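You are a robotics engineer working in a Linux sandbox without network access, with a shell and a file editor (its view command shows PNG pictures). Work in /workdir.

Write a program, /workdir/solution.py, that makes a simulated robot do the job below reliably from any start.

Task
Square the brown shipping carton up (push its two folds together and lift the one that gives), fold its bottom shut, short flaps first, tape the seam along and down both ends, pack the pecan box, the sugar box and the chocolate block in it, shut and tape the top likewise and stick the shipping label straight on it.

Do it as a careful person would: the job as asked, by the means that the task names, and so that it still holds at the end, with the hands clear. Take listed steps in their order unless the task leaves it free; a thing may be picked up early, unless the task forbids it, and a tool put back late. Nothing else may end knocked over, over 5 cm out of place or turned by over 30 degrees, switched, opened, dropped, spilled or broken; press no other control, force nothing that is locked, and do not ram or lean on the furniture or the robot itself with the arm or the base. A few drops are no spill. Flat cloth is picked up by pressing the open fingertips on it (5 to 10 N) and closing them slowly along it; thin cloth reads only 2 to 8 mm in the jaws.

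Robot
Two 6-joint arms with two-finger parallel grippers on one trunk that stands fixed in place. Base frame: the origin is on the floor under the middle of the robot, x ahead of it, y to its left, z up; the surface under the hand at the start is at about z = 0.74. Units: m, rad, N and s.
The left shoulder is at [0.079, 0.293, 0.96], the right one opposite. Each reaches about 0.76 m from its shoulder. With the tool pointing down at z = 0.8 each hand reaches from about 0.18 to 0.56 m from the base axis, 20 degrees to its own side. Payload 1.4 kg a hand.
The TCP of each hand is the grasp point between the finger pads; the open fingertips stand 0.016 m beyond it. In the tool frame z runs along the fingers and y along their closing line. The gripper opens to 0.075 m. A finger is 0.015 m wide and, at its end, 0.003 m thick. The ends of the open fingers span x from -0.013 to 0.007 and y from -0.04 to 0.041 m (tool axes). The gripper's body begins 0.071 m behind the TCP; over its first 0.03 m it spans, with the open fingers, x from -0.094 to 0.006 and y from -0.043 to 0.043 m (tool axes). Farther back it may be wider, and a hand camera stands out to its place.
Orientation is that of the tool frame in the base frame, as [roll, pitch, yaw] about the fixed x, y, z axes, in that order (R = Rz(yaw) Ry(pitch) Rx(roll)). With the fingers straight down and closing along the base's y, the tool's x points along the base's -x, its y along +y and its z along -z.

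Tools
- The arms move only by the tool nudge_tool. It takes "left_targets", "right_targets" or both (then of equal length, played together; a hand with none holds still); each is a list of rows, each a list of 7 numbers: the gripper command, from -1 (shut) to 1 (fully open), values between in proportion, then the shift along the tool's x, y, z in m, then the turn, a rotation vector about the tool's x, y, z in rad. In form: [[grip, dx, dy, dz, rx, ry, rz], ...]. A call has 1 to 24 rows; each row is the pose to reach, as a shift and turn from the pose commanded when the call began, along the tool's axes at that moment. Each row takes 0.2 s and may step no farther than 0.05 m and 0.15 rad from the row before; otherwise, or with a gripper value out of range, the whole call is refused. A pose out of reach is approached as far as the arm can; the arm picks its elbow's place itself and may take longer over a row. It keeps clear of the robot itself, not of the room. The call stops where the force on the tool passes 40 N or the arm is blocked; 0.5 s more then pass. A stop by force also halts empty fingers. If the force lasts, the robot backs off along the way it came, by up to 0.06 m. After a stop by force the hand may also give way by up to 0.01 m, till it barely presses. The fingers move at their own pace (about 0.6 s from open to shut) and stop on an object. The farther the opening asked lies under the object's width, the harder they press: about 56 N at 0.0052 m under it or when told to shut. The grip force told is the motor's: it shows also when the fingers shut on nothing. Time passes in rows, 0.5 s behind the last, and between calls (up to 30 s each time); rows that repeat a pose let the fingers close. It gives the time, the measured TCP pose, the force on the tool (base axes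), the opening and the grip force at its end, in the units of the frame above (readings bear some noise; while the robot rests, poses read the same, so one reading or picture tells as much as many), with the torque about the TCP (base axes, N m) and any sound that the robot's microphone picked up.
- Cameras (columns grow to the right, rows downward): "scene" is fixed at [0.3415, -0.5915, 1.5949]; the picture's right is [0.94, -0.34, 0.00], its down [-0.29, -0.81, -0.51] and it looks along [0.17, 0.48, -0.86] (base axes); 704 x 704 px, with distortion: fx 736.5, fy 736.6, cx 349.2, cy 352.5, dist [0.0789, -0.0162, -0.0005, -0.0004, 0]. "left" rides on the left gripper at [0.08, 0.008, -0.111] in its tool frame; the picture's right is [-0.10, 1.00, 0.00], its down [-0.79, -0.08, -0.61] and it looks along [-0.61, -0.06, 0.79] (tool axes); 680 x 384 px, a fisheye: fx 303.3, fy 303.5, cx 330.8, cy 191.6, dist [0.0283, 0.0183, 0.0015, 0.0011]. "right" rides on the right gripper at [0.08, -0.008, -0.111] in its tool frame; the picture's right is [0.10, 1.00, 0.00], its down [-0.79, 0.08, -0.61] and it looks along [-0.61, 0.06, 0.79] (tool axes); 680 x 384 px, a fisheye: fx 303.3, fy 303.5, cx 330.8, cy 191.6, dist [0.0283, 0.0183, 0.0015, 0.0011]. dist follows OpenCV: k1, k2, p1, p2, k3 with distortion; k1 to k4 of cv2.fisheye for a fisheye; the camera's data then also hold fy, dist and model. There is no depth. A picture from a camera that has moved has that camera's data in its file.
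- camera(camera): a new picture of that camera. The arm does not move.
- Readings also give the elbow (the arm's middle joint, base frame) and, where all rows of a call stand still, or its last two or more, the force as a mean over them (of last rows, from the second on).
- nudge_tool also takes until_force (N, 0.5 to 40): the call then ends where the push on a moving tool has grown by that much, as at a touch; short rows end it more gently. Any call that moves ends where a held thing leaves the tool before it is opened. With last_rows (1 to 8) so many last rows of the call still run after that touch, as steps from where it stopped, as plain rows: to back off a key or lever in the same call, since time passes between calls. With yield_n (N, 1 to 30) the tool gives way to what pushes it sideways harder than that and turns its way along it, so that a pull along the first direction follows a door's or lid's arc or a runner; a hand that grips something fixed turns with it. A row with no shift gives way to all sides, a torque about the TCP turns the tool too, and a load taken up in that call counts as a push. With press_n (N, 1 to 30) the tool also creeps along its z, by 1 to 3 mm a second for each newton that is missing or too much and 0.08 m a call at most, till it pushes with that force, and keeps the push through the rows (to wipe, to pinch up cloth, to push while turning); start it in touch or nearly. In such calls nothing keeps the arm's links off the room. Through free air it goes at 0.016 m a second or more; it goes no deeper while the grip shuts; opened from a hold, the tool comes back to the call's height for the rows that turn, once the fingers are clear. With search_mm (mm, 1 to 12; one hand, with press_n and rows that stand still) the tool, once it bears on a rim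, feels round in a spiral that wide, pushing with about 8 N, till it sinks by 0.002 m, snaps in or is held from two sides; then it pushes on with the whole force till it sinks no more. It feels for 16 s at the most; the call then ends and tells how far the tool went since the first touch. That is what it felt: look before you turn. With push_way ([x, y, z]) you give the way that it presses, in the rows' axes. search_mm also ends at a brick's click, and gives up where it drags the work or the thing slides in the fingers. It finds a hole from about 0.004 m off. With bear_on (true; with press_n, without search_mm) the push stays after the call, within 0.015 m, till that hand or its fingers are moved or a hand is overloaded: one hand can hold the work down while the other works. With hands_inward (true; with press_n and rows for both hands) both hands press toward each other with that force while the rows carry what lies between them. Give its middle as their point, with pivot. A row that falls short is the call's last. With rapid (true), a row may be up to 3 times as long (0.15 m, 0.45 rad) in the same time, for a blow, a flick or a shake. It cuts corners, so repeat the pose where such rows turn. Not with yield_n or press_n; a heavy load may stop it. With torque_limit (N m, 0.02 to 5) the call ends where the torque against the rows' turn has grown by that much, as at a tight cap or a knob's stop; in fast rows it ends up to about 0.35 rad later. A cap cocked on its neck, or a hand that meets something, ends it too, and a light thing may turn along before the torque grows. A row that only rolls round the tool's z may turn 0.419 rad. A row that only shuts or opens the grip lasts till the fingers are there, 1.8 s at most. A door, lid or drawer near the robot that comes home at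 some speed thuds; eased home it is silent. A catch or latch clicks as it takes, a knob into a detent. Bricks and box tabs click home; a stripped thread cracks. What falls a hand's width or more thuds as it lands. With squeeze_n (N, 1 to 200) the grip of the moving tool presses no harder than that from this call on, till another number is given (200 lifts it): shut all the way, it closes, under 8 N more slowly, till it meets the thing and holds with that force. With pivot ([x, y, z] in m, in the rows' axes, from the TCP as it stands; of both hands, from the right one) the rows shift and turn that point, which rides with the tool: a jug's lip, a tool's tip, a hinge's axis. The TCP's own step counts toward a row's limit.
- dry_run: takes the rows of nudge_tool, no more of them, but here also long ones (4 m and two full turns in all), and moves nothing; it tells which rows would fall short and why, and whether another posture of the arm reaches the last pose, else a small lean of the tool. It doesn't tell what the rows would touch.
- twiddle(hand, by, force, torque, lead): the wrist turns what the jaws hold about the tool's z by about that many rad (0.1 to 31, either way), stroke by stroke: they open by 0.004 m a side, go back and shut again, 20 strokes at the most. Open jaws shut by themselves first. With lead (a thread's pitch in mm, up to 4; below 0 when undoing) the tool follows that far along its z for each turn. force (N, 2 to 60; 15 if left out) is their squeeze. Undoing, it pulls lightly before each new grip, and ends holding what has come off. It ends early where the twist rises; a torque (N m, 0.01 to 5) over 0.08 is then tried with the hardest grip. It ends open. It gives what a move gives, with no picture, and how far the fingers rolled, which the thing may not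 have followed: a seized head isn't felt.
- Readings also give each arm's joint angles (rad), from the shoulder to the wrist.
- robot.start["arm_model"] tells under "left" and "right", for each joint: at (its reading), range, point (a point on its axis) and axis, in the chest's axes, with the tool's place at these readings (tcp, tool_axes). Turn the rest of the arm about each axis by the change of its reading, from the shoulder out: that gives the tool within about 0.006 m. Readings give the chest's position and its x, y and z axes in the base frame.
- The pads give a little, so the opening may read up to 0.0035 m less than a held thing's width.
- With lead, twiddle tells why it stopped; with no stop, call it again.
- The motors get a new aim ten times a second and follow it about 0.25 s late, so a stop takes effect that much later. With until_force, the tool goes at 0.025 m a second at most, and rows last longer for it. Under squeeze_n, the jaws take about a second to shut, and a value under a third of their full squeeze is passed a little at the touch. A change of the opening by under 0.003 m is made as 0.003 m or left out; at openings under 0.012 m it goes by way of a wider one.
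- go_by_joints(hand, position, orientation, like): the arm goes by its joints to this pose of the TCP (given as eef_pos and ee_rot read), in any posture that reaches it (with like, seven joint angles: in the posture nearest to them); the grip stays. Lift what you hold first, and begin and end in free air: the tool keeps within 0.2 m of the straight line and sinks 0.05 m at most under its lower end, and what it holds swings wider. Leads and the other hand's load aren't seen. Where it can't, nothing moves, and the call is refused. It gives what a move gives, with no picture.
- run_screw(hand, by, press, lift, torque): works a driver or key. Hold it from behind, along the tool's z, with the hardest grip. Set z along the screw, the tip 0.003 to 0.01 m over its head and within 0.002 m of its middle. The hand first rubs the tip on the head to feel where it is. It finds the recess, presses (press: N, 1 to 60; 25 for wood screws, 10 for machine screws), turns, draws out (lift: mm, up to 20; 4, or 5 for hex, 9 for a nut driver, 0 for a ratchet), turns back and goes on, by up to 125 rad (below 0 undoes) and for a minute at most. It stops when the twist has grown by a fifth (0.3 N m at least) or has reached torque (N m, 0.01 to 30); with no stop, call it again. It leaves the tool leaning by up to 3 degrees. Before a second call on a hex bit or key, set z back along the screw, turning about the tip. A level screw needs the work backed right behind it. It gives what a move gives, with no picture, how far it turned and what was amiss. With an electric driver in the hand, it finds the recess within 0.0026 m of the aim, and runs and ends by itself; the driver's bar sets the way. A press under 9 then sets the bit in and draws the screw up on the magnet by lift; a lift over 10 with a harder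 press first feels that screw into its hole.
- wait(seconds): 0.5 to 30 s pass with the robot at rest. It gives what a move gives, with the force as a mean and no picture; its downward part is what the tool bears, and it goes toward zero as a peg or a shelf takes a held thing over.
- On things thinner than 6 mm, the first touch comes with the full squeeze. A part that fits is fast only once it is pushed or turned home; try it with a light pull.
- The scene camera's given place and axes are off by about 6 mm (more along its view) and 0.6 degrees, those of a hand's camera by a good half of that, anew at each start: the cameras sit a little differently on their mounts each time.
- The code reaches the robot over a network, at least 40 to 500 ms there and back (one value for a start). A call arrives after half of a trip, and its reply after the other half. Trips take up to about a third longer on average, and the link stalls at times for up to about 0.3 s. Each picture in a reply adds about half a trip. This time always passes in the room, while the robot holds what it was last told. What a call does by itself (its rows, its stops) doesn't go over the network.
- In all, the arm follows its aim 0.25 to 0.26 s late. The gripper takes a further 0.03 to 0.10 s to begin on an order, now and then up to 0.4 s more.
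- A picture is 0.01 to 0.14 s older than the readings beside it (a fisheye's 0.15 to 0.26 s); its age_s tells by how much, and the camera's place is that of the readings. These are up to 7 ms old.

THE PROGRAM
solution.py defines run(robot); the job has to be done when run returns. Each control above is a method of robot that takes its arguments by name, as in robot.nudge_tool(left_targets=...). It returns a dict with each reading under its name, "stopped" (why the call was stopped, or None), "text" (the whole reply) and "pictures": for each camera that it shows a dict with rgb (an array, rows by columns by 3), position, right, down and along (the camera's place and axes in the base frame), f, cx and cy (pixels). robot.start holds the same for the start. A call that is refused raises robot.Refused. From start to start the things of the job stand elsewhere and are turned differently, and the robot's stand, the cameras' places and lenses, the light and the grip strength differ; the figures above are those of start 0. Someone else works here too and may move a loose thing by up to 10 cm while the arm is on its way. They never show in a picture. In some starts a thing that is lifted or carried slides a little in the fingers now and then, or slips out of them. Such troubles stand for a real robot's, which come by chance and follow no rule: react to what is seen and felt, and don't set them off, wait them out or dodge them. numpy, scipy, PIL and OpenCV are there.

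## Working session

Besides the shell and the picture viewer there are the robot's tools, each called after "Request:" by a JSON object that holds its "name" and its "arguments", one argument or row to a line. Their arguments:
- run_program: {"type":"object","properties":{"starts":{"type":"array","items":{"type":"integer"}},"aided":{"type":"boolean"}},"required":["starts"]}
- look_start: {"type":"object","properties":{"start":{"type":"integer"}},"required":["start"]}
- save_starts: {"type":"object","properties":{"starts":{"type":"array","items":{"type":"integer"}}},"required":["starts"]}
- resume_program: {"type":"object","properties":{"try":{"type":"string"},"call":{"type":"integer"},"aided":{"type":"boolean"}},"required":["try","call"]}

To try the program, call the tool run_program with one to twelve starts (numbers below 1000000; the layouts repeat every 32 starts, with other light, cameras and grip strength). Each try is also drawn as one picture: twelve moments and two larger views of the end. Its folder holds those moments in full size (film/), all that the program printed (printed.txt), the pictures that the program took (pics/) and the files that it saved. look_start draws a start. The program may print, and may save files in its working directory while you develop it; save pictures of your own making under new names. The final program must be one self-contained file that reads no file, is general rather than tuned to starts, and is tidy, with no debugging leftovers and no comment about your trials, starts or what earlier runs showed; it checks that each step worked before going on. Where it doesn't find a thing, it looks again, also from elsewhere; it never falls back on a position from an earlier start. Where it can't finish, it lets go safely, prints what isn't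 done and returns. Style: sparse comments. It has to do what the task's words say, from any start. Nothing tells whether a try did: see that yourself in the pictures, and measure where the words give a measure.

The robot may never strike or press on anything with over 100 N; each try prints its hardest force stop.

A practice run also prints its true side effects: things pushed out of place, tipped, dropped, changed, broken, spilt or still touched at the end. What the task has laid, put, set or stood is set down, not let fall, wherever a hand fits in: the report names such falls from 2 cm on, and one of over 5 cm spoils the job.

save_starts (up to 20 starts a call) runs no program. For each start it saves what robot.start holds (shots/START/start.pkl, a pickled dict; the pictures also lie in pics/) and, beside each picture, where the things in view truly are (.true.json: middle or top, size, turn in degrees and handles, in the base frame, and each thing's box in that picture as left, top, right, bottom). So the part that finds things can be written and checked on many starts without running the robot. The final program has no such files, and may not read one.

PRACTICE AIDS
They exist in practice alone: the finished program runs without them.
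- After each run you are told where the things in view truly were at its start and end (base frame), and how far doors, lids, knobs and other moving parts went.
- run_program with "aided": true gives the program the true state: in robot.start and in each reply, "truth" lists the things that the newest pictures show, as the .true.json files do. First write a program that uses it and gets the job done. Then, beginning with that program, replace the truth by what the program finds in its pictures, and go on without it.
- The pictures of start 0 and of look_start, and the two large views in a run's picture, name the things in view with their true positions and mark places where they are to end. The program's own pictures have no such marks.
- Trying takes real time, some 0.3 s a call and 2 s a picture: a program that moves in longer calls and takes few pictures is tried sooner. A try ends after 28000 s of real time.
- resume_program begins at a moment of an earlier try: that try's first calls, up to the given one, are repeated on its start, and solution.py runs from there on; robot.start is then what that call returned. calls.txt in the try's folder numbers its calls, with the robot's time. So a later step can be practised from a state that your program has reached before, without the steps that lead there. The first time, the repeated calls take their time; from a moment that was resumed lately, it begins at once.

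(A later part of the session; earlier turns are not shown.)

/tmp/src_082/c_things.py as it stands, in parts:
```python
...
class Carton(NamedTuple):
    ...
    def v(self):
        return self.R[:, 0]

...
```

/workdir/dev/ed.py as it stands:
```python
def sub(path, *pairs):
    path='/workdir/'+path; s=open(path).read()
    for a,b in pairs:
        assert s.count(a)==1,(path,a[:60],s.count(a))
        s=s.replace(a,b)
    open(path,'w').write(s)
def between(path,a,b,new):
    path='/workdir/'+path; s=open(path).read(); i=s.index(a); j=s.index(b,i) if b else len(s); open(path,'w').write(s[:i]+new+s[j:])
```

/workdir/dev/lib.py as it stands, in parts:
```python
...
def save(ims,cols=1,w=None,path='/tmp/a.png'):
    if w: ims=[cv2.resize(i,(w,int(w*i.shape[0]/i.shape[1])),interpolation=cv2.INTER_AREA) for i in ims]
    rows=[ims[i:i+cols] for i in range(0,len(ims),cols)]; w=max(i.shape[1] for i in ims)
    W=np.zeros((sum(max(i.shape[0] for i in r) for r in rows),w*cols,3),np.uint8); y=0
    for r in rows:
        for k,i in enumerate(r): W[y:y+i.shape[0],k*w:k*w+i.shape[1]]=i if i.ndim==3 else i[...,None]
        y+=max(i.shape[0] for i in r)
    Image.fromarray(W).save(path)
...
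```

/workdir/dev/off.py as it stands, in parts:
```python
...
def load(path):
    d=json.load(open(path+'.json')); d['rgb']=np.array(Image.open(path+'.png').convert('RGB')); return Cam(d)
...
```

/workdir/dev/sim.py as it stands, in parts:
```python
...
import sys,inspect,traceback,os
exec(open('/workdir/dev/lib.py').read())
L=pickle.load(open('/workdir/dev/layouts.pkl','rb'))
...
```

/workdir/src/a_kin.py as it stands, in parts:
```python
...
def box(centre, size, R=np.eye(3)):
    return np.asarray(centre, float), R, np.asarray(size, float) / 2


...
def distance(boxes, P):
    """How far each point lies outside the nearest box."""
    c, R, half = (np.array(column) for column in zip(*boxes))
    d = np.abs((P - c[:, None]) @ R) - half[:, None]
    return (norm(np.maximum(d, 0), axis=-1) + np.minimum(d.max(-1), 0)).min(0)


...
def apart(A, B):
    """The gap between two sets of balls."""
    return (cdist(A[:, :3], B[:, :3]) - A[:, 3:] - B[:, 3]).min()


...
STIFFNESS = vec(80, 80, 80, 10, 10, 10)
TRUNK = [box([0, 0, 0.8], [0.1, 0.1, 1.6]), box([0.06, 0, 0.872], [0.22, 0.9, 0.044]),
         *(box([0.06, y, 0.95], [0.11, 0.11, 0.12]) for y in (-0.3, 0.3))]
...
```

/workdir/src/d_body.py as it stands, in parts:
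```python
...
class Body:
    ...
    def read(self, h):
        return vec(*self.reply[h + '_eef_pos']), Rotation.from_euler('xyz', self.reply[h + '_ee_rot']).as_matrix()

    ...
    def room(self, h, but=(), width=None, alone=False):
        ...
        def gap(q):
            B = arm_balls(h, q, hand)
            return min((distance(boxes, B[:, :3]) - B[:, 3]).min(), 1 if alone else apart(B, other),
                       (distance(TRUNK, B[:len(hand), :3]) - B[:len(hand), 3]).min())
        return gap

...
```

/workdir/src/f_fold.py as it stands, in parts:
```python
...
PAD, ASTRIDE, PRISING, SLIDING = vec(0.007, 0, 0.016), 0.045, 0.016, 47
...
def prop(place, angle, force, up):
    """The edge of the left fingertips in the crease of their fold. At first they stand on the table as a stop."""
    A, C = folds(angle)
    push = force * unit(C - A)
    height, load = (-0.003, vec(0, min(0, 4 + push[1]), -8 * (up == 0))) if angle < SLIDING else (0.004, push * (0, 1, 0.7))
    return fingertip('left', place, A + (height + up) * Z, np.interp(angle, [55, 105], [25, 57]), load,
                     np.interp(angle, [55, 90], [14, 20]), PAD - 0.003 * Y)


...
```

```bash
cd /workdir && cat > /tmp/e1.py <<'EOF'
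import sys; sys.path.insert(0,'/workdir/dev')
from ed import *
sub('src/f_fold.py',("""np.interp(angle, [55, 105], [25, 57]), load,
                     np.interp(angle, [55, 90], [14, 20]), PAD - 0.003 * Y)""","""np.interp(angle, [55, 105], [25, 57]), load, 14, PAD - 0.003 * Y)"""))
sub('src/a_kin.py',("box([0.06, 0, 0.872], [0.22, 0.9, 0.044])","box([0.06, 0, 0.872], [0.23, 0.9, 0.054])"))
EOF
python3 /tmp/e1.py && time bash dev/all.sh | grep -E "trunk|limit|FAIL|arms|Trace"; cat src/g_tape.py
```

```text
9 [1]drag_flat l trunk -4; [1]part_walls l trunk -6; [1]part_walls l chocolate block -4; [1]push_folds l pecan box -2; [1]push_folds l chocolate block -5; [1]push_folds l trunk -3; [1]part_walls l pecan box -2; [1]square l pecan box -2; [1]square l chocolate block -5; [1]square l trunk -3
22 [1]drag_flat l trunk -4; [1]part_walls l trunk -6; [1]part_walls l chocolate block -5; [1]push_folds l chocolate block -5; [1]push_folds l trunk -3; [1]square l chocolate block -6; [1]square l trunk -3
26 [1]part_walls r tape gun -4; [1]push_folds r tape gun -4; [10]run_strip arms -5; [10]cut_strip arms -7
# ---------------------------------------------------------------- taping

END, RIM = LENGTH / 2 + CARD + 0.012, 0.0135
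POISED, WALL, TOP, ACROSS = (-END - 0.025, 0.02, 85), (1, 0, 1), (1, 1, 0), (1, 0, 0)
GUN_FACE = {'red': disc(ROLL + 0.0245 * Z, 0.037, 0.002, 12), 'warm': disc(ROLL, 0.054, 0.048, 12)}


def gun_grip(flipped, lean, along):
    """The tool's pose on the handle, in the gun's frame."""
    return vec(along, -0.017, 0.001), frame(vec(sin(lean), 0, -cos(lean)), X if flipped else -X)


TURNING_GRIP, TAPING_GRIP = gun_grip(False, 20, -0.072), gun_grip(True, 10, -0.056)


def holding(grip, g, G, force=np.zeros(3), weight=GUN_WEIGHT):
    """The command that holds the gun at (g, G) while its roller pushes with this force."""
    return loaded('right', g + G @ grip[0], G @ grip[1], (g + G @ ROLLER, force), (g + G @ GUN_MIDDLE, weight * Z))


def over_table(grip, place, up=0.0, weight=0.0):
    return holding(grip, vec(*place[:2], GUN_HEIGHT + up), Rz(place[2]), weight=weight)


def about_roll(a, b, t):
    """A place of the gun between two others, on a way that keeps its roll on a line."""
    ra, rb, yaw = vec(*a[:2], 0) + Rz(a[2]) @ ROLL, vec(*b[:2], 0) + Rz(b[2]) @ ROLL, a[2] + wrap(b[2] - a[2]) * t
    return ra + (rb - ra) * t - Rz(yaw) @ ROLL + yaw * Z


def steady(k, force, off=0.0):
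    """The left fingers on their flap, beside the tape's way."""
    return shove(k, 'left', 90, 0.025, force, off, u=0.02, tilt=40)


def gun_axes(k, tilt):
    return frame(-k.v, -k.u * cos(tilt) - Z * sin(tilt))


def carried(grip, B):
    return np.column_stack([(B[:, :3] - grip[0]) @ grip[1], B[:, 3]])


GUN_BALLS = np.vstack([balls([-0.145, -0.017, 0], [-0.03, -0.017, 0], 7, 0.02), balls([0.08, -0.02, 0], ROLLER, 3, 0.028),
                       [[*(ROLL + Rz(a) @ X * 0.03), 0.029] for a in range(0, 360, 45)]])


class Stroke:
    """Steers the gun's roller in the carton's frame, and learns on the way how the arm falls short."""

    def __init__(self, body, k, grip):
        self.body, self.k, self.grip, self.shift, self.spin = body, k, grip, np.zeros(3), np.zeros(3)

    def pose(self, u, z, tilt, along=0.0, up=0.0):
        G = rotv(self.spin) @ gun_axes(self.k, tilt)
        return holding(self.grip, self.k.at(*(vec(0, u, z) + self.shift)) - G @ ROLLER, G, along * self.k.u + up * Z)

    def to(self, u, z, tilt, along=0.0, up=0.0, free=(1, 1, 1)):
        """Goes there, pushing along the seam and upward; free tells in which directions nothing bears on the roller."""
        self.body.go('right', self.pose(u, z, tilt, along, up), step=0.012, turn=0.06)
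        p, R = self.body.pose('right')
        G = R @ self.grip[1].T
        at = self.k.R.T @ (p + G @ (ROLLER - self.grip[0]) - self.k.at(0, 0, 0))
        self.shift = np.clip(self.shift + 0.5 * (vec(0, u, z) - at) * free, -0.015, 0.015)
        self.spin = np.clip(self.spin + 0.5 * logr(gun_axes(self.k, tilt) @ G.T), -0.05, 0.05)
        self.body.log_stroke(self, (u, z, tilt, along, up), at, p - G @ self.grip[0], G)  # DEV
        return at


class Taper(Folder):
    """Works the tape gun."""

    def gun_rest(self, now):
        """Where the gun can be laid down and taken up in the taping grip."""
        P, work = lattice(KINDS['tape gun'].solid, 0.02), [box([0.44, -0.01, TABLE], [0.32, 0.32, 0.2])]
        roll = vec(*self.home[:2], 0) + Rz(self.home[2]) @ ROLL

        def cost(place):
            intrusion = min(0, distance(work, P @ Rz(place[2]).T + vec(*place[:2], 0)).min())
            return 0.03 * norm((place + Rz(place[2]) @ ROLL - roll)[:2]) + 0.0001 * abs(place[2] - 75) - 0.1 * intrusion

        def worth(place):
            gaps = [self.gap(P, about_roll(now, place, t), 'tape gun') + 0.012 for t in (0.25, 0.5, 0.75, 1)]
            return min(self.can_grip(TAPING_GRIP, place), self.can_grip(TURNING_GRIP, place), *gaps)

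        return choose([p - Rz(p[2]) @ ROLL for p in near(roll, 0.12, 0.03, (60, 75, 90))], cost, worth, 0.022)

    def close_in(self, h, name, grasp, opening, width, squeeze_n):
        """Looks once more from just over a thing, and grips it at grasp(place); False if it was not there."""
        self.travel(h, back(grasp(self.places[name]), 0.06), opening)
        if not self.still_there(name, h):
            return False
        pose = grasp(self.places[name])
        self.settle(h, back(pose, 0.05))
        self.go(h, (pose[0] + self.aim(h)[0] - back(pose, 0.05)[0], pose[1]))
        self.jaws(h, 0, squeeze_n=squeeze_n)
        self.peek('gripped %s %.4f' % (name, self.width(h)), h)  # DEV
        if abs(self.width(h) + 0.001 - width) < 0.005:
            return True
        self.withdraw(h, 0.06, opening)
        return False

    def drag(self, h, name, top, force, turns, room):
        """Slides a thing under a fingertip, in one of the directions, to where room(place) is good."""
        place, P = self.places[name], lattice(KINDS[name].solid, 0.02)

        def worth(shift):
            return min(room(place + shift), *(self.gap(P, place + t * shift, name) + 0.012 - 0.008 * t for t in (0.3, 0.6, 1)))

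        shift = choose([Rz(place[2] + turn) @ X * far for turn in turns for far in (0.03, 0.05, 0.07, 0.1)], lambda shift: 0.02 * norm(shift), worth, 0.012)
        start = vec(*place[:2], TABLE) + Rz(place[2]) @ top

        def way(R):
            return [touch(h, start + 0.04 * Z, R), touch(h, start, R, -force * Z), touch(h, start + shift, R, force * (0.43 * unit(shift) - Z)),
                    touch(h, start + shift, R), touch(h, start + shift + 0.04 * Z, R)]

        poses = max((way(Rz(yaw) @ Ry(-pitch) @ DOWN) for yaw in range(-120, 121, 30) for pitch in (0, 15, 30, 45)),
                    key=lambda poses: self.ease(h, poses, (name, 'table'), 0))
        self.say('drag', name, shift, choose.most, self.ease(h, poses, (name, 'table'), 0))  # DEV
        self.travel(h, poses[0], 0)
        if self.still_there(name, h):
            self.go(h, *poses[1:], step=0.01)
            self.note(name, place + shift)

    def grip_gun(self, grip):
        return self.close_in('right', 'tape gun', partial(over_table, grip), 0.056, 0.022, 200)

    def can_grip(self, grip, place):
        return self.ease('right', [over_table(grip, place, up) for up in (0, 0.06)], ('table', 'tape gun'), 0.05)

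    def let_gun_go(self, grip, place):
        self.go('right', over_table(grip, place, 0.004, GUN_WEIGHT), over_table(grip, place, -0.002), step=0.01)
        self.load['right'] = EMPTY
        self.note('tape gun', place)
        self.withdraw('right', 0.07, 0.056)

    def shift_gun(self, goal):
        """Takes the gun to another place on the table, just clear of it."""
        now = self.places['tape gun']
        grip = max((TURNING_GRIP, TAPING_GRIP), key=lambda grip: self.can_grip(grip, now))
        if self.can_grip(grip, now) < -0.003:
            self.drag('right', 'tape gun', ROLL + 0.055 * Z, 13, range(0, 360, 30),
                      lambda place: max(self.can_grip(grip, place) for grip in (TURNING_GRIP, TAPING_GRIP)))
        elif self.grip_gun(grip):
            way = [about_roll(self.places['tape gun'], goal, t) for t in between(0, 1, 9)]
            way = way[:1] + list(itertools.takewhile(lambda p: margin('right', [over_table(grip, p, 0.01)]) > 0.05, way[1:]))
            self.go('right', *(over_table(grip, p, 0.008, GUN_WEIGHT) for p in way))
            self.let_gun_go(grip, way[-1])

    def take_gun(self, pose):
        """Picks the gun up, brings it to pose(grip), and gives the grip in which it is found to sit."""
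        for attempt in range(8):
            place, grip = self.find('tape gun', ['right']), TAPING_GRIP
            try:
                if self.can_grip(grip, place) < 0.007 + 0.001 * attempt * (attempt % 2):
                    self.shift_gun(self.gun_rest(place))
                elif self.grip_gun(grip):
                    self.rest = self.places['tape gun']
                    del self.world['tape gun']
                    self.load['right'] = carried(grip, GUN_BALLS)
                    self.go('right', over_table(grip, self.rest, 0.06, GUN_WEIGHT))
                    self.travel('right', pose(grip))
                    grip = self.gun_in_hand(grip)
                    if norm(logr(grip[1] @ TAPING_GRIP[1].T)) < rad(12):
                        return grip
                    self.lay_gun(grip)
            except Trouble as trouble:
                print(trouble)
                self.failed('gun', trouble)  # DEV
                self.lay_gun(grip)
        raise Trouble('the tape gun cannot be picked up')

    def gun_in_hand(self, grip):
        p, R = self.pose('right')

        def slid(v):
            return grip[0] + v[:3], Ry(v[3]) @ grip[1]

        def shape(v):
            G = R @ slid(v)[1].T
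            return {colour: placed(boxes, p - G @ slid(v)[0], G) for colour, boxes in GUN_FACE.items()}

        values, share, _ = fit([self.shoot('right')], shape, np.zeros(4), vec(0.008, 0.002, 0.003, 4), reach=(60, 40, 20, 10, 5, 3), step=0.004)
        self.say('in hand', values, share, _)  # DEV
        return slid(values) if share > 0.5 else grip

    def sight_roller(self, k, grip):
        """The carton as it stands to the roller, by the camera of the hand that holds the flaps."""
        (p, R), view = self.pose('right'), self.shoot('left')
        roller = p + R @ grip[1].T @ (ROLLER - grip[0])

        def moved(v):
            return k._replace(c=k.c + v[:3], R=k.R @ rotv(v[3:]))

        values, share, _ = fit([view], lambda v: {'warm': moved(v).plates()}, np.zeros(6), np.repeat([0.008, 0.03], 3), reach=(30, 20, 12, 6, 3), step=0.008)
        aside, found, _ = fit([view], lambda v: {'orange': [box(roller + v[0] * k.v, [0.048, 0.024, 0.024], k.R)]}, [0], [0.015], reach=(30, 15, 6, 3), step=0.005)
        off = moved(values).R.T @ (roller + aside[0] * k.v - moved(values).c) - k.R.T @ (roller - k.c)
        self.say('sighted', off, aside, share, found)  # DEV
        return k._replace(c=k.c - k.R @ np.clip(off * (0.8, 0, 0.6), -0.02, 0.02)) if share > 0.55 and found > 0.35 else k

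    def lay_gun(self, grip):
        """Lays the gun back, if the hand still has it."""
        with suppress(Slipped):
            if len(self.load['right']):
                self.travel('right', over_table(grip, self.rest, 0.06, GUN_WEIGHT))
                return self.let_gun_go(grip, self.rest)
        self.withdraw('right', 0.04, 0.06)

    def start_strip(self, stroke):
        """Presses the tape onto the far end and rolls it up to the edge; it rips off the roll once it has taken."""
        for force in (6, 9, 12):
            for off in (0.02, 0.015):
                stroke.to(-END - off, -0.046, 85)
            self.heard = ''
            for z, along, up in ((-0.046, 2, 0.3), (-0.046, force, 0.3), (-0.03, force, 0.7)):
                stroke.to(-END, z, 85, along, up, WALL)
                if along > 2 and up < 0.5: self.peek_gun(stroke.k)  # DEV
            if 'rip' in self.heard:
                for z, along in ((-0.012, force), (-0.005, 1)):
                    stroke.to(-END, z, 85, along, 0.7, WALL)
                return force
            stroke.to(-END - 0.02, -0.03, 85)
        stroke.to(*POISED)
        raise Trouble('the tape does not take')

    def run_strip(self, stroke, force):
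        """Rolls the tape along the seam, while the left hand makes way and holds its flap, and down the near end."""
        k = stroke.k
        stroke.to(-END, RIM + 0.009, 85, 0.3, 0.7, ACROSS)
        if stroke.to(-0.103, RIM + 0.006, 85, 0.7, 0.5)[1] < -0.11:
            stroke.to(-0.1, RIM + 0.012, 85, 0.7, 0.5)
        for u, down in ((-0.103, 2), (-0.103, force), (-0.09, force)):
            stroke.to(u, RIM, 85, 0.6, -down, TOP)
        self.go('left', span(k, 0, 0.04, 0, 0.015))
        self.go('left', span(k, 0.05, 0.06, 0, 0.03), opening=0)
        self.go('left', steady(k, 0, 0.02), steady(k, 15))
        for u in between(-0.07, 0.1, 6):
            stroke.to(u, RIM, np.interp(u, [-0.095, 0.1], [80, 42]), 0.7, -force, TOP)
        self.peek_gun(k)  # DEV
        stroke.to(0.11, RIM, 40, 0.7, -1, TOP)
        stroke.to(END + 0.01, RIM, 40, 0.7, -0.3, ACROSS)
        stroke.to(END + 0.008, -0.012, 40, 0.5, -0.7)
        for z, along in ((-0.012, 2), (-0.012, 6), (-0.03, 6), (-0.05, 6)):
            stroke.to(END, z, 40, -along, -0.6, WALL)
        self.peek_gun(k)  # DEV

    def cut_strip(self, stroke):
        self.heard = ''
        for tilt in range(45, 76, 5):
            stroke.to(END - 0.004, -0.05, tilt, -4, -0.5, WALL)
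            if 'snap' in self.heard:
                break
        for u, z in ((END + 0.02, -0.05), (END + 0.04, -0.04), (END + 0.04, 0.05)):
            stroke.to(u, z, tilt)

    def tape(self):
        """Runs a strip up the far end, along the seam and down the near end, and cuts it."""
        k = self.carton
        grip = self.take_gun(lambda grip: Stroke(self, k, grip).pose(*POISED))
        try:
            self.approach(('left', span(k, 0, 0.03, 0, 0.065), 0.075))
            self.go('left', span(k, 0, 0.03, 0, 0.03), span(k, 0, 0.03, 15), step=0.008)
            self.peek('spanned')  # DEV
            stroke = Stroke(self, k, grip)
            stroke.to(*POISED)
            stroke.k = self.sight_roller(k._replace(upper=SHUT), grip)
            self.run_strip(stroke, self.start_strip(stroke))
            self.cut_strip(stroke)
            self.expect(k._replace(upper=SHUT))
        finally:
            self.lay_gun(grip)
        self.go('left', steady(k, 0, 0.05))

    def taped(self):
        """Whether the last pictures show tape all along the seam and down the near end."""
        k, seen = self.carton, []
        spots = [(u, CARD / 2) for u in between(-0.1, 0.1, 9)] + [(LENGTH / 2 + CARD, z) for z in (-0.012, -0.025)]
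        P = np.array([k.at(v, u, z) for v in (-0.06, 0.06, -0.005, 0.005) for u, z in spots])
        for view in self.views:
            uv = view.project(P)
            shown = view.inside(uv) & ~view.hidden(P) & (struck(view.p, P, [box(k.c, [WIDTH, LENGTH, HEIGHT - CARD], k.R)]) > 1)
            card, seam = np.where(shown, view.sample('tint', uv), np.nan).reshape(2, -1)
            if np.isfinite(card).any():
                seen.append(seam - np.nanmedian(card))
        tint = np.fmax.reduce(seen, initial=np.nan)
        self.say('taped', (np.nan_to_num(tint, nan=9.99) * 100).round().astype(int))  # DEV
        return (tint < 0.03).sum() < 2 and (tint > 0.03).sum() > 3

    def seam_spot(self):
        """Where the carton is to stand for taping."""
        def worth(place):
            k = self.carton.put(place)
            stroke = Stroke(self, k, TAPING_GRIP)
            poses = [stroke.pose(*step) for step in (POISED, (-END - 0.02, -0.046, 85), (END, -0.05, 40), (END + 0.04, -0.04, 55))]
            far_side = lattice([box([0, -0.2, k.at(0, 0, 0.055)[2]], [0.06, 0.12, 0.11])], 0.03)
            return min(self.gap(np.vstack([RING, far_side]), place, 'carton'), self.ease('right', poses, ('carton', 'table', 'tape gun'), 0.022) + 0.005,
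                       self.ease('left', [astride(k), span(k, 0, 0.03, 15), steady(k, 15)], ('carton', 'table'), ASTRIDE) + 0.005)

        return choose(near(SEAM_PLACE, 0.06, 0.01, (0, -8, 8, -16, 16)), lambda p: norm((p - SEAM_PLACE) * (1.5, 1, 0.002)) / 8, worth, 0.015)

    def seal(self):
        if min(self.carton.upper[2:]) < 40:
            self.swivel(self.seam_spot())
            self.checkpoint('swivelled')  # DEV
            self.fold_long()
        self.checkpoint('held')  # DEV
        k = self.carton._replace(upper=AJAR)
        with self.handling(k._replace(upper=SHUT), k, flaps=(1, 1, 10, 10)):
            self.tape()
        taped = self.taped()
        self.expect(self.carton._replace(upper=SHUT if taped else AJAR))
        if 'tape gun' not in self.world:
            with suppress(Trouble):
                self.bring_gun(self.rest, 0.05, 40)
        if not taped:
            raise Trouble('the tape does not cover the seam')

    def bring_gun(self, goal, off=0.02, turned=12):
        for _ in range(7):
            place = self.find('tape gun', ['right'])
            if norm(place[:2] - goal[:2]) < off and abs(wrap(place[2] - goal[2])) < turned:
                return
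            try:
                self.shift_gun(goal)
            except Trouble as trouble:
                print(trouble)
                self.failed('gun', trouble)  # DEV
                self.withdraw('right', 0.06, 0.06)
        raise Trouble('the tape gun is not back in its place')

real	3m20.824s
user	6m28.699s
sys	0m0.132s
```

```bash
cd /workdir && cat src/h_pack.py src/i_label.py
```

```text
# ---------------------------------------------------------------- packing

class Stowage(NamedTuple):
    """Which hand packs a thing, where in the carton, and how it holds and leans it."""
    hand: str
    v: float
    u: float
    along: float
    tilt: float
    lean: float


STOWAGE = {'pecan box': Stowage('left', 0.05, 0.012, -0.03, 12, 14),
           'sugar box': Stowage('right', -0.025, 0.052, 0.018, 20, 0),
           'chocolate block': Stowage('left', -0.025, -0.054, 0.02, 20, 0)}


def goods_grip(name):
    """The tool's pose in the frame of the thing, whose x points to the camera's side."""
    s = STOWAGE[name]
    return vec(s.along, 0, GOODS[name][2] / 2 - 0.004), frame(vec(-sin(s.tilt), 0, -cos(s.tilt)), X)


def goods_grasp(name, place, up=0.0):
    (p, R), G = goods_grip(name), Rz(place[2])
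    return vec(*place[:2], TABLE + GOODS[name][2] / 2 + up) + G @ p, G @ R


def stow(k, name, up, weight=0.0):
    """The command that holds a thing this high over its place in the carton."""
    s, size, (p, R) = STOWAGE[name], GOODS[name], goods_grip(name)
    extra = ramp(up, 0.08, 0.19) * (22 - s.tilt)
    lean = s.lean or 8 * ramp(up, 0.12, 0.2)
    G = k.R @ Ry(-lean) @ Rz(90 * SIDE[s.hand]) @ Ry(extra)
    c = k.at(s.v * (1 - 0.5 * ramp(up, *((0.02, 0.1) if s.lean else (0.055, 0.11)))), s.u - SIDE[s.hand] * 0.001 * extra, 0)
    c[2] = TABLE + 2 * CARD + size[2] / 2 + size[1] / 2 * sin(lean) + up
    return loaded(s.hand, c + G @ p, G @ R, (c, weight * Z))


class Packer(Taper):
    """Puts the goods into the carton."""

    def grasp_for(self, name, place):
        """How much room the better of the two grips on a thing has, and the thing's place for that grip."""
        h, size = STOWAGE[name].hand, GOODS[name]
        rim = lattice(stood([box([0, 0, FEEDER_TOP], size * (1, 1, 0))], place), 0.02)
        overhead = distance(self.world['label'], rim).min() - 0.008
        return max(((min(overhead, self.ease(h, [back(goods_grasp(name, p), d) for d in (0, 0.03, 0.06)] + [goods_grasp(name, p, 0.07)],
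                                             (name, 'table'), size[1] + 0.016) - 0.005), p)
                    for p in (place, place + 180 * Z)), key=lambda option: option[0])

    def in_carton(self, place, rim=0.0):
        k = self.carton
        return (np.abs((vec(*place[:2], 0) - k.c) @ k.R)[:2] < vec(WIDTH, LENGTH) / 2 + rim).all()

    def pick(self, name, attempt):
        """Takes a thing up from the table, or else draws it to where it can be taken; tells whether it is held."""
        h, size = STOWAGE[name].hand, GOODS[name]
        room, self.places[name] = self.grasp_for(name, self.places[name])
        self.say('fetch', name, room, self.places[name])  # DEV
        if room < -0.002 * attempt:
            self.drag(h, name, size[2] * Z, 7, (-35, -15, 0, 15, 35, 145, 165, 180, 195, 215),
                      lambda place: min(place[0] - min(0.36, self.nearest), self.grasp_for(name, place)[0]))
        elif self.close_in(h, name, partial(goods_grasp, name), size[1] + 0.018, size[1], 40):
            del self.world[name]
            self.load[h] = carried(goods_grip(name), balls(X * (0.02 - size[0] / 2), X * (size[0] / 2 - 0.02), 4, 0.034))
            self.go(h, goods_grasp(name, self.places[name], 0.07))
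        return len(self.load[h]) > 0

    def lower(self, name):
        """Sets a held thing down in the carton: on the floor, or else on what is in its way."""
        h, k = STOWAGE[name].hand, self.carton
        self.go(h, *(stow(k, name, up, 2) for up in between(0.19, 0.065, 6)), step=0.02)
        short = 0.7 * np.clip(stow(k, name, 0.065)[0] - self.pose(h)[0], -0.008, 0.008) * (1, 1, 0)
        for aside in (0, -0.007, -0.012):
            high, low, down = ((p + short + aside * k.v, R) for p, R in (stow(k, name, 0.06, 2), stow(k, name, 0.025, 2), stow(k, name, -0.006)))
            self.go(h, high, low, step=0.012)
            self.say('low', short, self.pose(h)[0] - stow(k, name, 0.025)[0])  # DEV
            if self.pose(h)[0][2] < stow(k, name, 0.034)[0][2]:
                self.go(h, down, step=0.008)
                break
        self.peek('down', h)  # DEV
        self.go(h, self.pose(h))
        self.jaws(h, GOODS[name][1] + 0.008)
        self.load[h] = EMPTY

    def rise(self, name):
        """Takes the hand out of the carton."""
        h, k = STOWAGE[name].hand, self.carton
        p, R = self.pose(h)
        ups = [up for up in (0.1, 0.15, 0.19) if stow(k, name, up)[0][2] > p[2] + 0.03]
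        self.go(h, (p + 0.03 * k.R @ Ry(-STOWAGE[name].lean) @ Z, R), *(stow(k, name, up) for up in ups), step=0.02)
        self.peek('out', h)  # DEV

    def put_back(self, name):
        h, place = STOWAGE[name].hand, self.places[name]
        self.travel(h, goods_grasp(name, place, 0.07))
        self.go(h, goods_grasp(name, place, -0.002))
        self.load[h] = EMPTY
        self.note(name, place)
        self.withdraw(h, 0.06, GOODS[name][1] + 0.018)

    def pack(self, name):
        h, lost = STOWAGE[name].hand, None
        for attempt in range(9):
            self.swivel(self.carton_spot(TUCK_PLACE))
            try:
                if self.in_carton(self.find(name, [h])):
                    break
            except Trouble:
                if lost is None or not self.in_carton(lost, 0.04):
                    raise
                break
            try:
                if self.pick(name, attempt):
                    self.approach((h, stow(self.carton, name, 0.21, 2)))
                    self.lower(name)
                    self.rise(name)
                    break
            except Trouble as trouble:
                print(trouble)
                self.failed('pack', trouble)  # DEV
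                lost = self.pose(h)[0]
                if self.in_carton(lost):
                    self.rise(name)
                with suppress(Slipped):
                    if len(self.load[h]):
                        self.put_back(name)
                self.jaws(h, 0.06)
                self.see_carton(self.carton)
        else:
            raise Trouble(f'the {name} cannot be picked up')
        self.world.pop(name, None)
        self.see_carton(self.carton)

# ---------------------------------------------------------------- labelling

BITE, LABEL_V = 0.014, -0.037


def nip(point, yaw, pitch, swing, roll):
    """The jaws one over the other with their tips at the point, and the label running from there along yaw."""
    R = Rz(yaw) @ Ry(pitch) @ Rz(swing) @ frame(X, roll * Y)
    return point - R @ TIP, R


def at_feeder(place, grip, out=0.0, up=0.0):
    return nip(vec(*place[:2], FEEDER_TOP + up) + Rz(place[2]) @ X * (BITE - LABEL[0] / 2 - out), place[2], *grip)


def over_top(k, grip, up, out=0.0, shift=np.zeros(3)):
    """The left hand at the label's place on the carton, shifted by (v, u, yaw)."""
    along = k.R @ Rz(shift[2]) @ -Y
    return nip(k.at(LABEL_V + shift[0], shift[1], CARD / 2 + up) - along * (LABEL[0] / 2 - BITE + out), heading(along), *grip)


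def dab(k, v, u, force=0.0, up=0.0):
    """The right fingertips on the label, coming from the carton's right."""
    return touch('right', k.at(LABEL_V + v, u, CARD / 2 + up), k.R @ Ry(-22) @ DOWN, -force * Z)


class Labeller(Packer):
    """Sticks the label on."""

    def take_label(self):
        """Pinches the label's free end and lifts it off the feeder; gives the grip."""
        k = self.carton
        for _ in range(4):
            self.find('label', ['left'])
            self.travel('left', self.vantage('left', vec(*self.places['label'][:2], FEEDER_TOP), 0.25, SIDES[1]))
            if not self.still_there('label', 'left'):
                continue
            place = self.places['label']
            feeder, self.world['label'] = self.world['label'], self.world['label'][:1]

            def worth(grip):
                poses = [at_feeder(place, grip, *step) for step in ((0.04, 0.006), (0, 0), (0.05, 0.11))]
                poses += [over_top(k, grip, up, out, turn * Z) for up, out, turn in ((0.1, -0.02, 0), (0.005, 0, -8), (0.005, 0, 8), (0.05, 0.08, 0))]
                return self.ease('left', poses, ('carton',), 0.02)

            grip = choose(itertools.product((30, 38), (0, -15, 15, -30), (-1, 1)), lambda g: 0.0003 * (g[0] - 30 + abs(g[1])), worth, 0.01)
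            self.say('nip', grip, choose.most)  # DEV
            self.world['label'] = feeder
            self.travel('left', at_feeder(place, grip, 0.04, 0.006), 0.032)
            if self.still_there('label', 'left', 'scene'):
                self.world['label'] = feeder[:1]
                self.settle('left', at_feeder(place, grip, 0, -0.001))
                self.jaws('left', 0, squeeze_n=200)
                self.go('left', *(at_feeder(place, grip, *step) for step in ((0.005, 0.01), (0.015, 0.03), (0.04, 0.05), (0.05, 0.11))), step=0.012)
                return grip
        raise Trouble('the label cannot be picked up')

    def see_label(self, guess=np.zeros(3)):
        """How far the label on the carton lies off its place, as (v, u, yaw); None if it isn't seen there."""
        k, views = self.carton, [self.shoot(name) for name in ('right', 'scene')]

        def whole(v):
            return k._replace(c=k.c + v[:3], R=k.R @ Rz(v[3]))

        values, _, _ = fit(views, lambda v: {'warm': whole(v).plates()}, np.zeros(4), vec(0.006, 0.006, 0.004, 3), reach=(14, 8, 5, 3), step=0.008)
        s = whole(values)

        def shape(v):
            return {'plain': placed([box(-0.009 * X, LABEL - 0.018 * X)], s.at(LABEL_V + v[0], v[1], CARD), s.R @ Rz(v[2] - 90))}

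        off, share, length = fit(views, shape, guess, vec(0.015, 0.015, 8), reach=(24, 14, 8, 4, 3), step=0.006)
        self.log_label(off, share, length, values)  # DEV
        return off if share > 0.5 and share * length > 0.1 else None

    def press_label(self, spots):
        k = self.carton
        self.travel('right', dab(k, *spots[0], up=0.04), 0)
        self.go('right', *(dab(k, *spot, *step) for spot in spots for step in ((0, 0.012), (0, 0), (6, 0), (6.1, 0), (0, 0.012))),
                dab(k, *spots[-1], up=0.04), step=0.01)

    def label(self):
        """Lays the label on the carton, turns it straight while it still slides, and dabs it down."""
        grip, k, shift = self.take_label(), self.carton, np.zeros(3)
        self.load['left'] = balls([0, 0, 0.02], [0, 0, 0.1], 4, 0.045)
        self.travel('left', over_top(k, grip, 0.1, -0.02))
        self.load['left'] = EMPTY
        self.travel('right', self.vantage('right', k.at(LABEL_V, -0.01, 0), 0.26, (95, 55)), 0.075)
        self.go('left', *(over_top(k, grip, *step) for step in ((0.06, -0.02), (0.03, -0.006), (0.006, 0))), step=0.008)
        for _ in range(5):
            off = self.see_label()
            if off is None:
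                raise Trouble('the label has not come onto the carton')
            if norm(off / (0.005, 0.012, 1.5)) < 1:
                break
            shift = np.clip(shift - 0.8 * off, -vec(0.03, 0.03, 15), vec(0.03, 0.03, 15))
            self.go('left', over_top(k, grip, 0.018, 0, shift), over_top(k, grip, 0.006, 0, shift), step=0.005)
        self.checkpoint('laid')  # DEV
        self.press_label([(off[0], off[1] + u) for u in (-0.045, -0.022, 0)])
        self.go('left', over_top(k, grip, 0.009, 0, shift), opening=0.012)
        self.go('left', over_top(k, grip, 0.009, 0.03, shift), over_top(k, grip, 0.05, 0.08, shift), step=0.008)
        self.travel('left', self.vantage('left', k.c, 0.45, SIDES[0]))
        self.press_label([(off[0] + v, off[1] + u) for u in (0, -0.022, -0.045, 0.022, 0.045) for v in (0, -0.026, 0.026)])
        self.travel('right', self.vantage('right', k.at(LABEL_V, 0, 0), 0.3, (95, 55)), 0.075)
        off = self.see_label(off)
        if off is None or abs(off[2]) > 5:
            print('The label does not lie straight.')
```

```bash
cd /workdir && cat > /tmp/e1.py <<'EOF'
import sys; sys.path.insert(0,'/workdir/dev')
from ed import *
sub('src/d_body.py',("""            return min((distance(boxes, B[:, :3]) - B[:, 3]).min(), 1 if alone else apart(B, other),
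                       (distance(TRUNK, B[:len(hand), :3]) - B[:len(hand), 3]).min())
""","""            trunk = (distance(TRUNK, B[:len(hand), :3]) - B[:len(hand), 3]).min()
            return min((distance(boxes, B[:, :3]) - B[:, 3]).min(), 1 if alone else apart(B, other), trunk, 5 * trunk)
"""))
EOF
python3 /tmp/e1.py && python3 dev/sim.py 9 22 last=3 loud=1 | cut -c1-700
```

```text
    flat [ 0.425 -0.08  -0.   ] -> [ 0.46 -0.08 20.  ] -0.016
    flat [ 0.46 -0.08 20.  ] -> [ 0.46 -0.08 20.  ] -0.016
9 calls 71 rows 472 pics 33 4s [1]part_walls:189 r tape gun -8; [1]part_walls:189 l pecan box -10; [1]push_folds:44 l pecan box -10; [1]push_folds:44 r tape gun -6; [1]part_walls:193 l pecan box -9; [1]square:230 l pecan box -10
    flat [ 0.459 -0.133 -4.574] -> [  0.4   -0.08 -10.  ] -0.016
    flat [  0.4   -0.08 -10.  ] -> [  0.4   -0.08 -10.  ] -0.016
22 calls 70 rows 461 pics 33 3s [1]part_walls:188 r sugar box -5; [1]part_walls:189 l label -7; [1]part_walls:189 r sugar box -16; [1]part_walls:189 l chocolate block -3; [1]part_walls:189 l pecan box -2; [1]push_folds:44 l pecan box -3; [1]push_folds:44 l chocolate block -8; [1]push_folds:44 r sugar box -17; [1]part_walls:193 l chocolate block -6; [1]part_walls:193 l pecan box -2; [1]square:230 l pecan box -3; [1]square:230 l chocolate block -7
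```

```bash
cd /workdir && python3 - <<'EOF'
exec(open('/workdir/dev/lib.py').read())
ims=[np.array(Image.open(f'/workdir/shots/{s}/pics/000_scene.png').convert('RGB'))[130:560,100:660] for s in (9,22,19,6)]
save(ims,2,480)
L=pickle.load(open('/workdir/dev/layouts.pkl','rb'))
for s in (9,22,19,6): print(s,{k:v.round(2) for k,v in L[s].items()})
EOF
```

```text
9 {'pecan box': array([  0.37,   0.24, -77.  ]), 'sugar box': array([  0.32,  -0.35, -92.  ]), 'chocolate block': array([  0.27,   0.23, 104.  ]), 'label': array([0.52, 0.21, 0.  ]), 'flat carton': array([ 0.42, -0.08, -0.  ]), 'tape gun': array([ 0.49, -0.42, 10.  ]), 'leaflet': array([ 0.68, -0.1 , -0.8 ])}
22 {'pecan box': array([ 0.48,  0.24, 94.  ]), 'sugar box': array([   0.36,   -0.38, -119.  ]), 'chocolate block': array([   0.37,    0.18, -174.  ]), 'label': array([ 0.58,  0.15, 16.  ]), 'flat carton': array([ 0.46, -0.13, -4.57]), 'tape gun': array([ 0.57, -0.42,  5.  ]), 'leaflet': array([ 0.72, -0.12,  6.22])}
19 {'pecan box': array([  0.3 ,   0.32, 175.  ]), 'sugar box': array([ 0.26, -0.22, 91.  ]), 'chocolate block': array([   0.36,    0.21, -107.  ]), 'label': array([0.46, 0.23, 1.  ]), 'flat carton': array([ 0.43, -0.1 ,  8.62]), 'tape gun': array([ 0.55, -0.44,  1.35]), 'leaflet': array([ 0.72, -0.11,  0.39])}
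6 {'pecan box': array([   0.52,    0.31, -119.  ]), 'sugar box': array([  0.41,  -0.24, -83.  ]), 'chocolate block': array([   0.4 ,    0.31, -149.  ]), 'label': array([ 0.69,  0.31, -2.  ]), 'flat carton': array([0.46, 0.03, 6.91]), 'tape gun': array([ 0.59, -0.28,  8.96]), 'leaflet': array([0.8 , 0.02, 0.17])}
```

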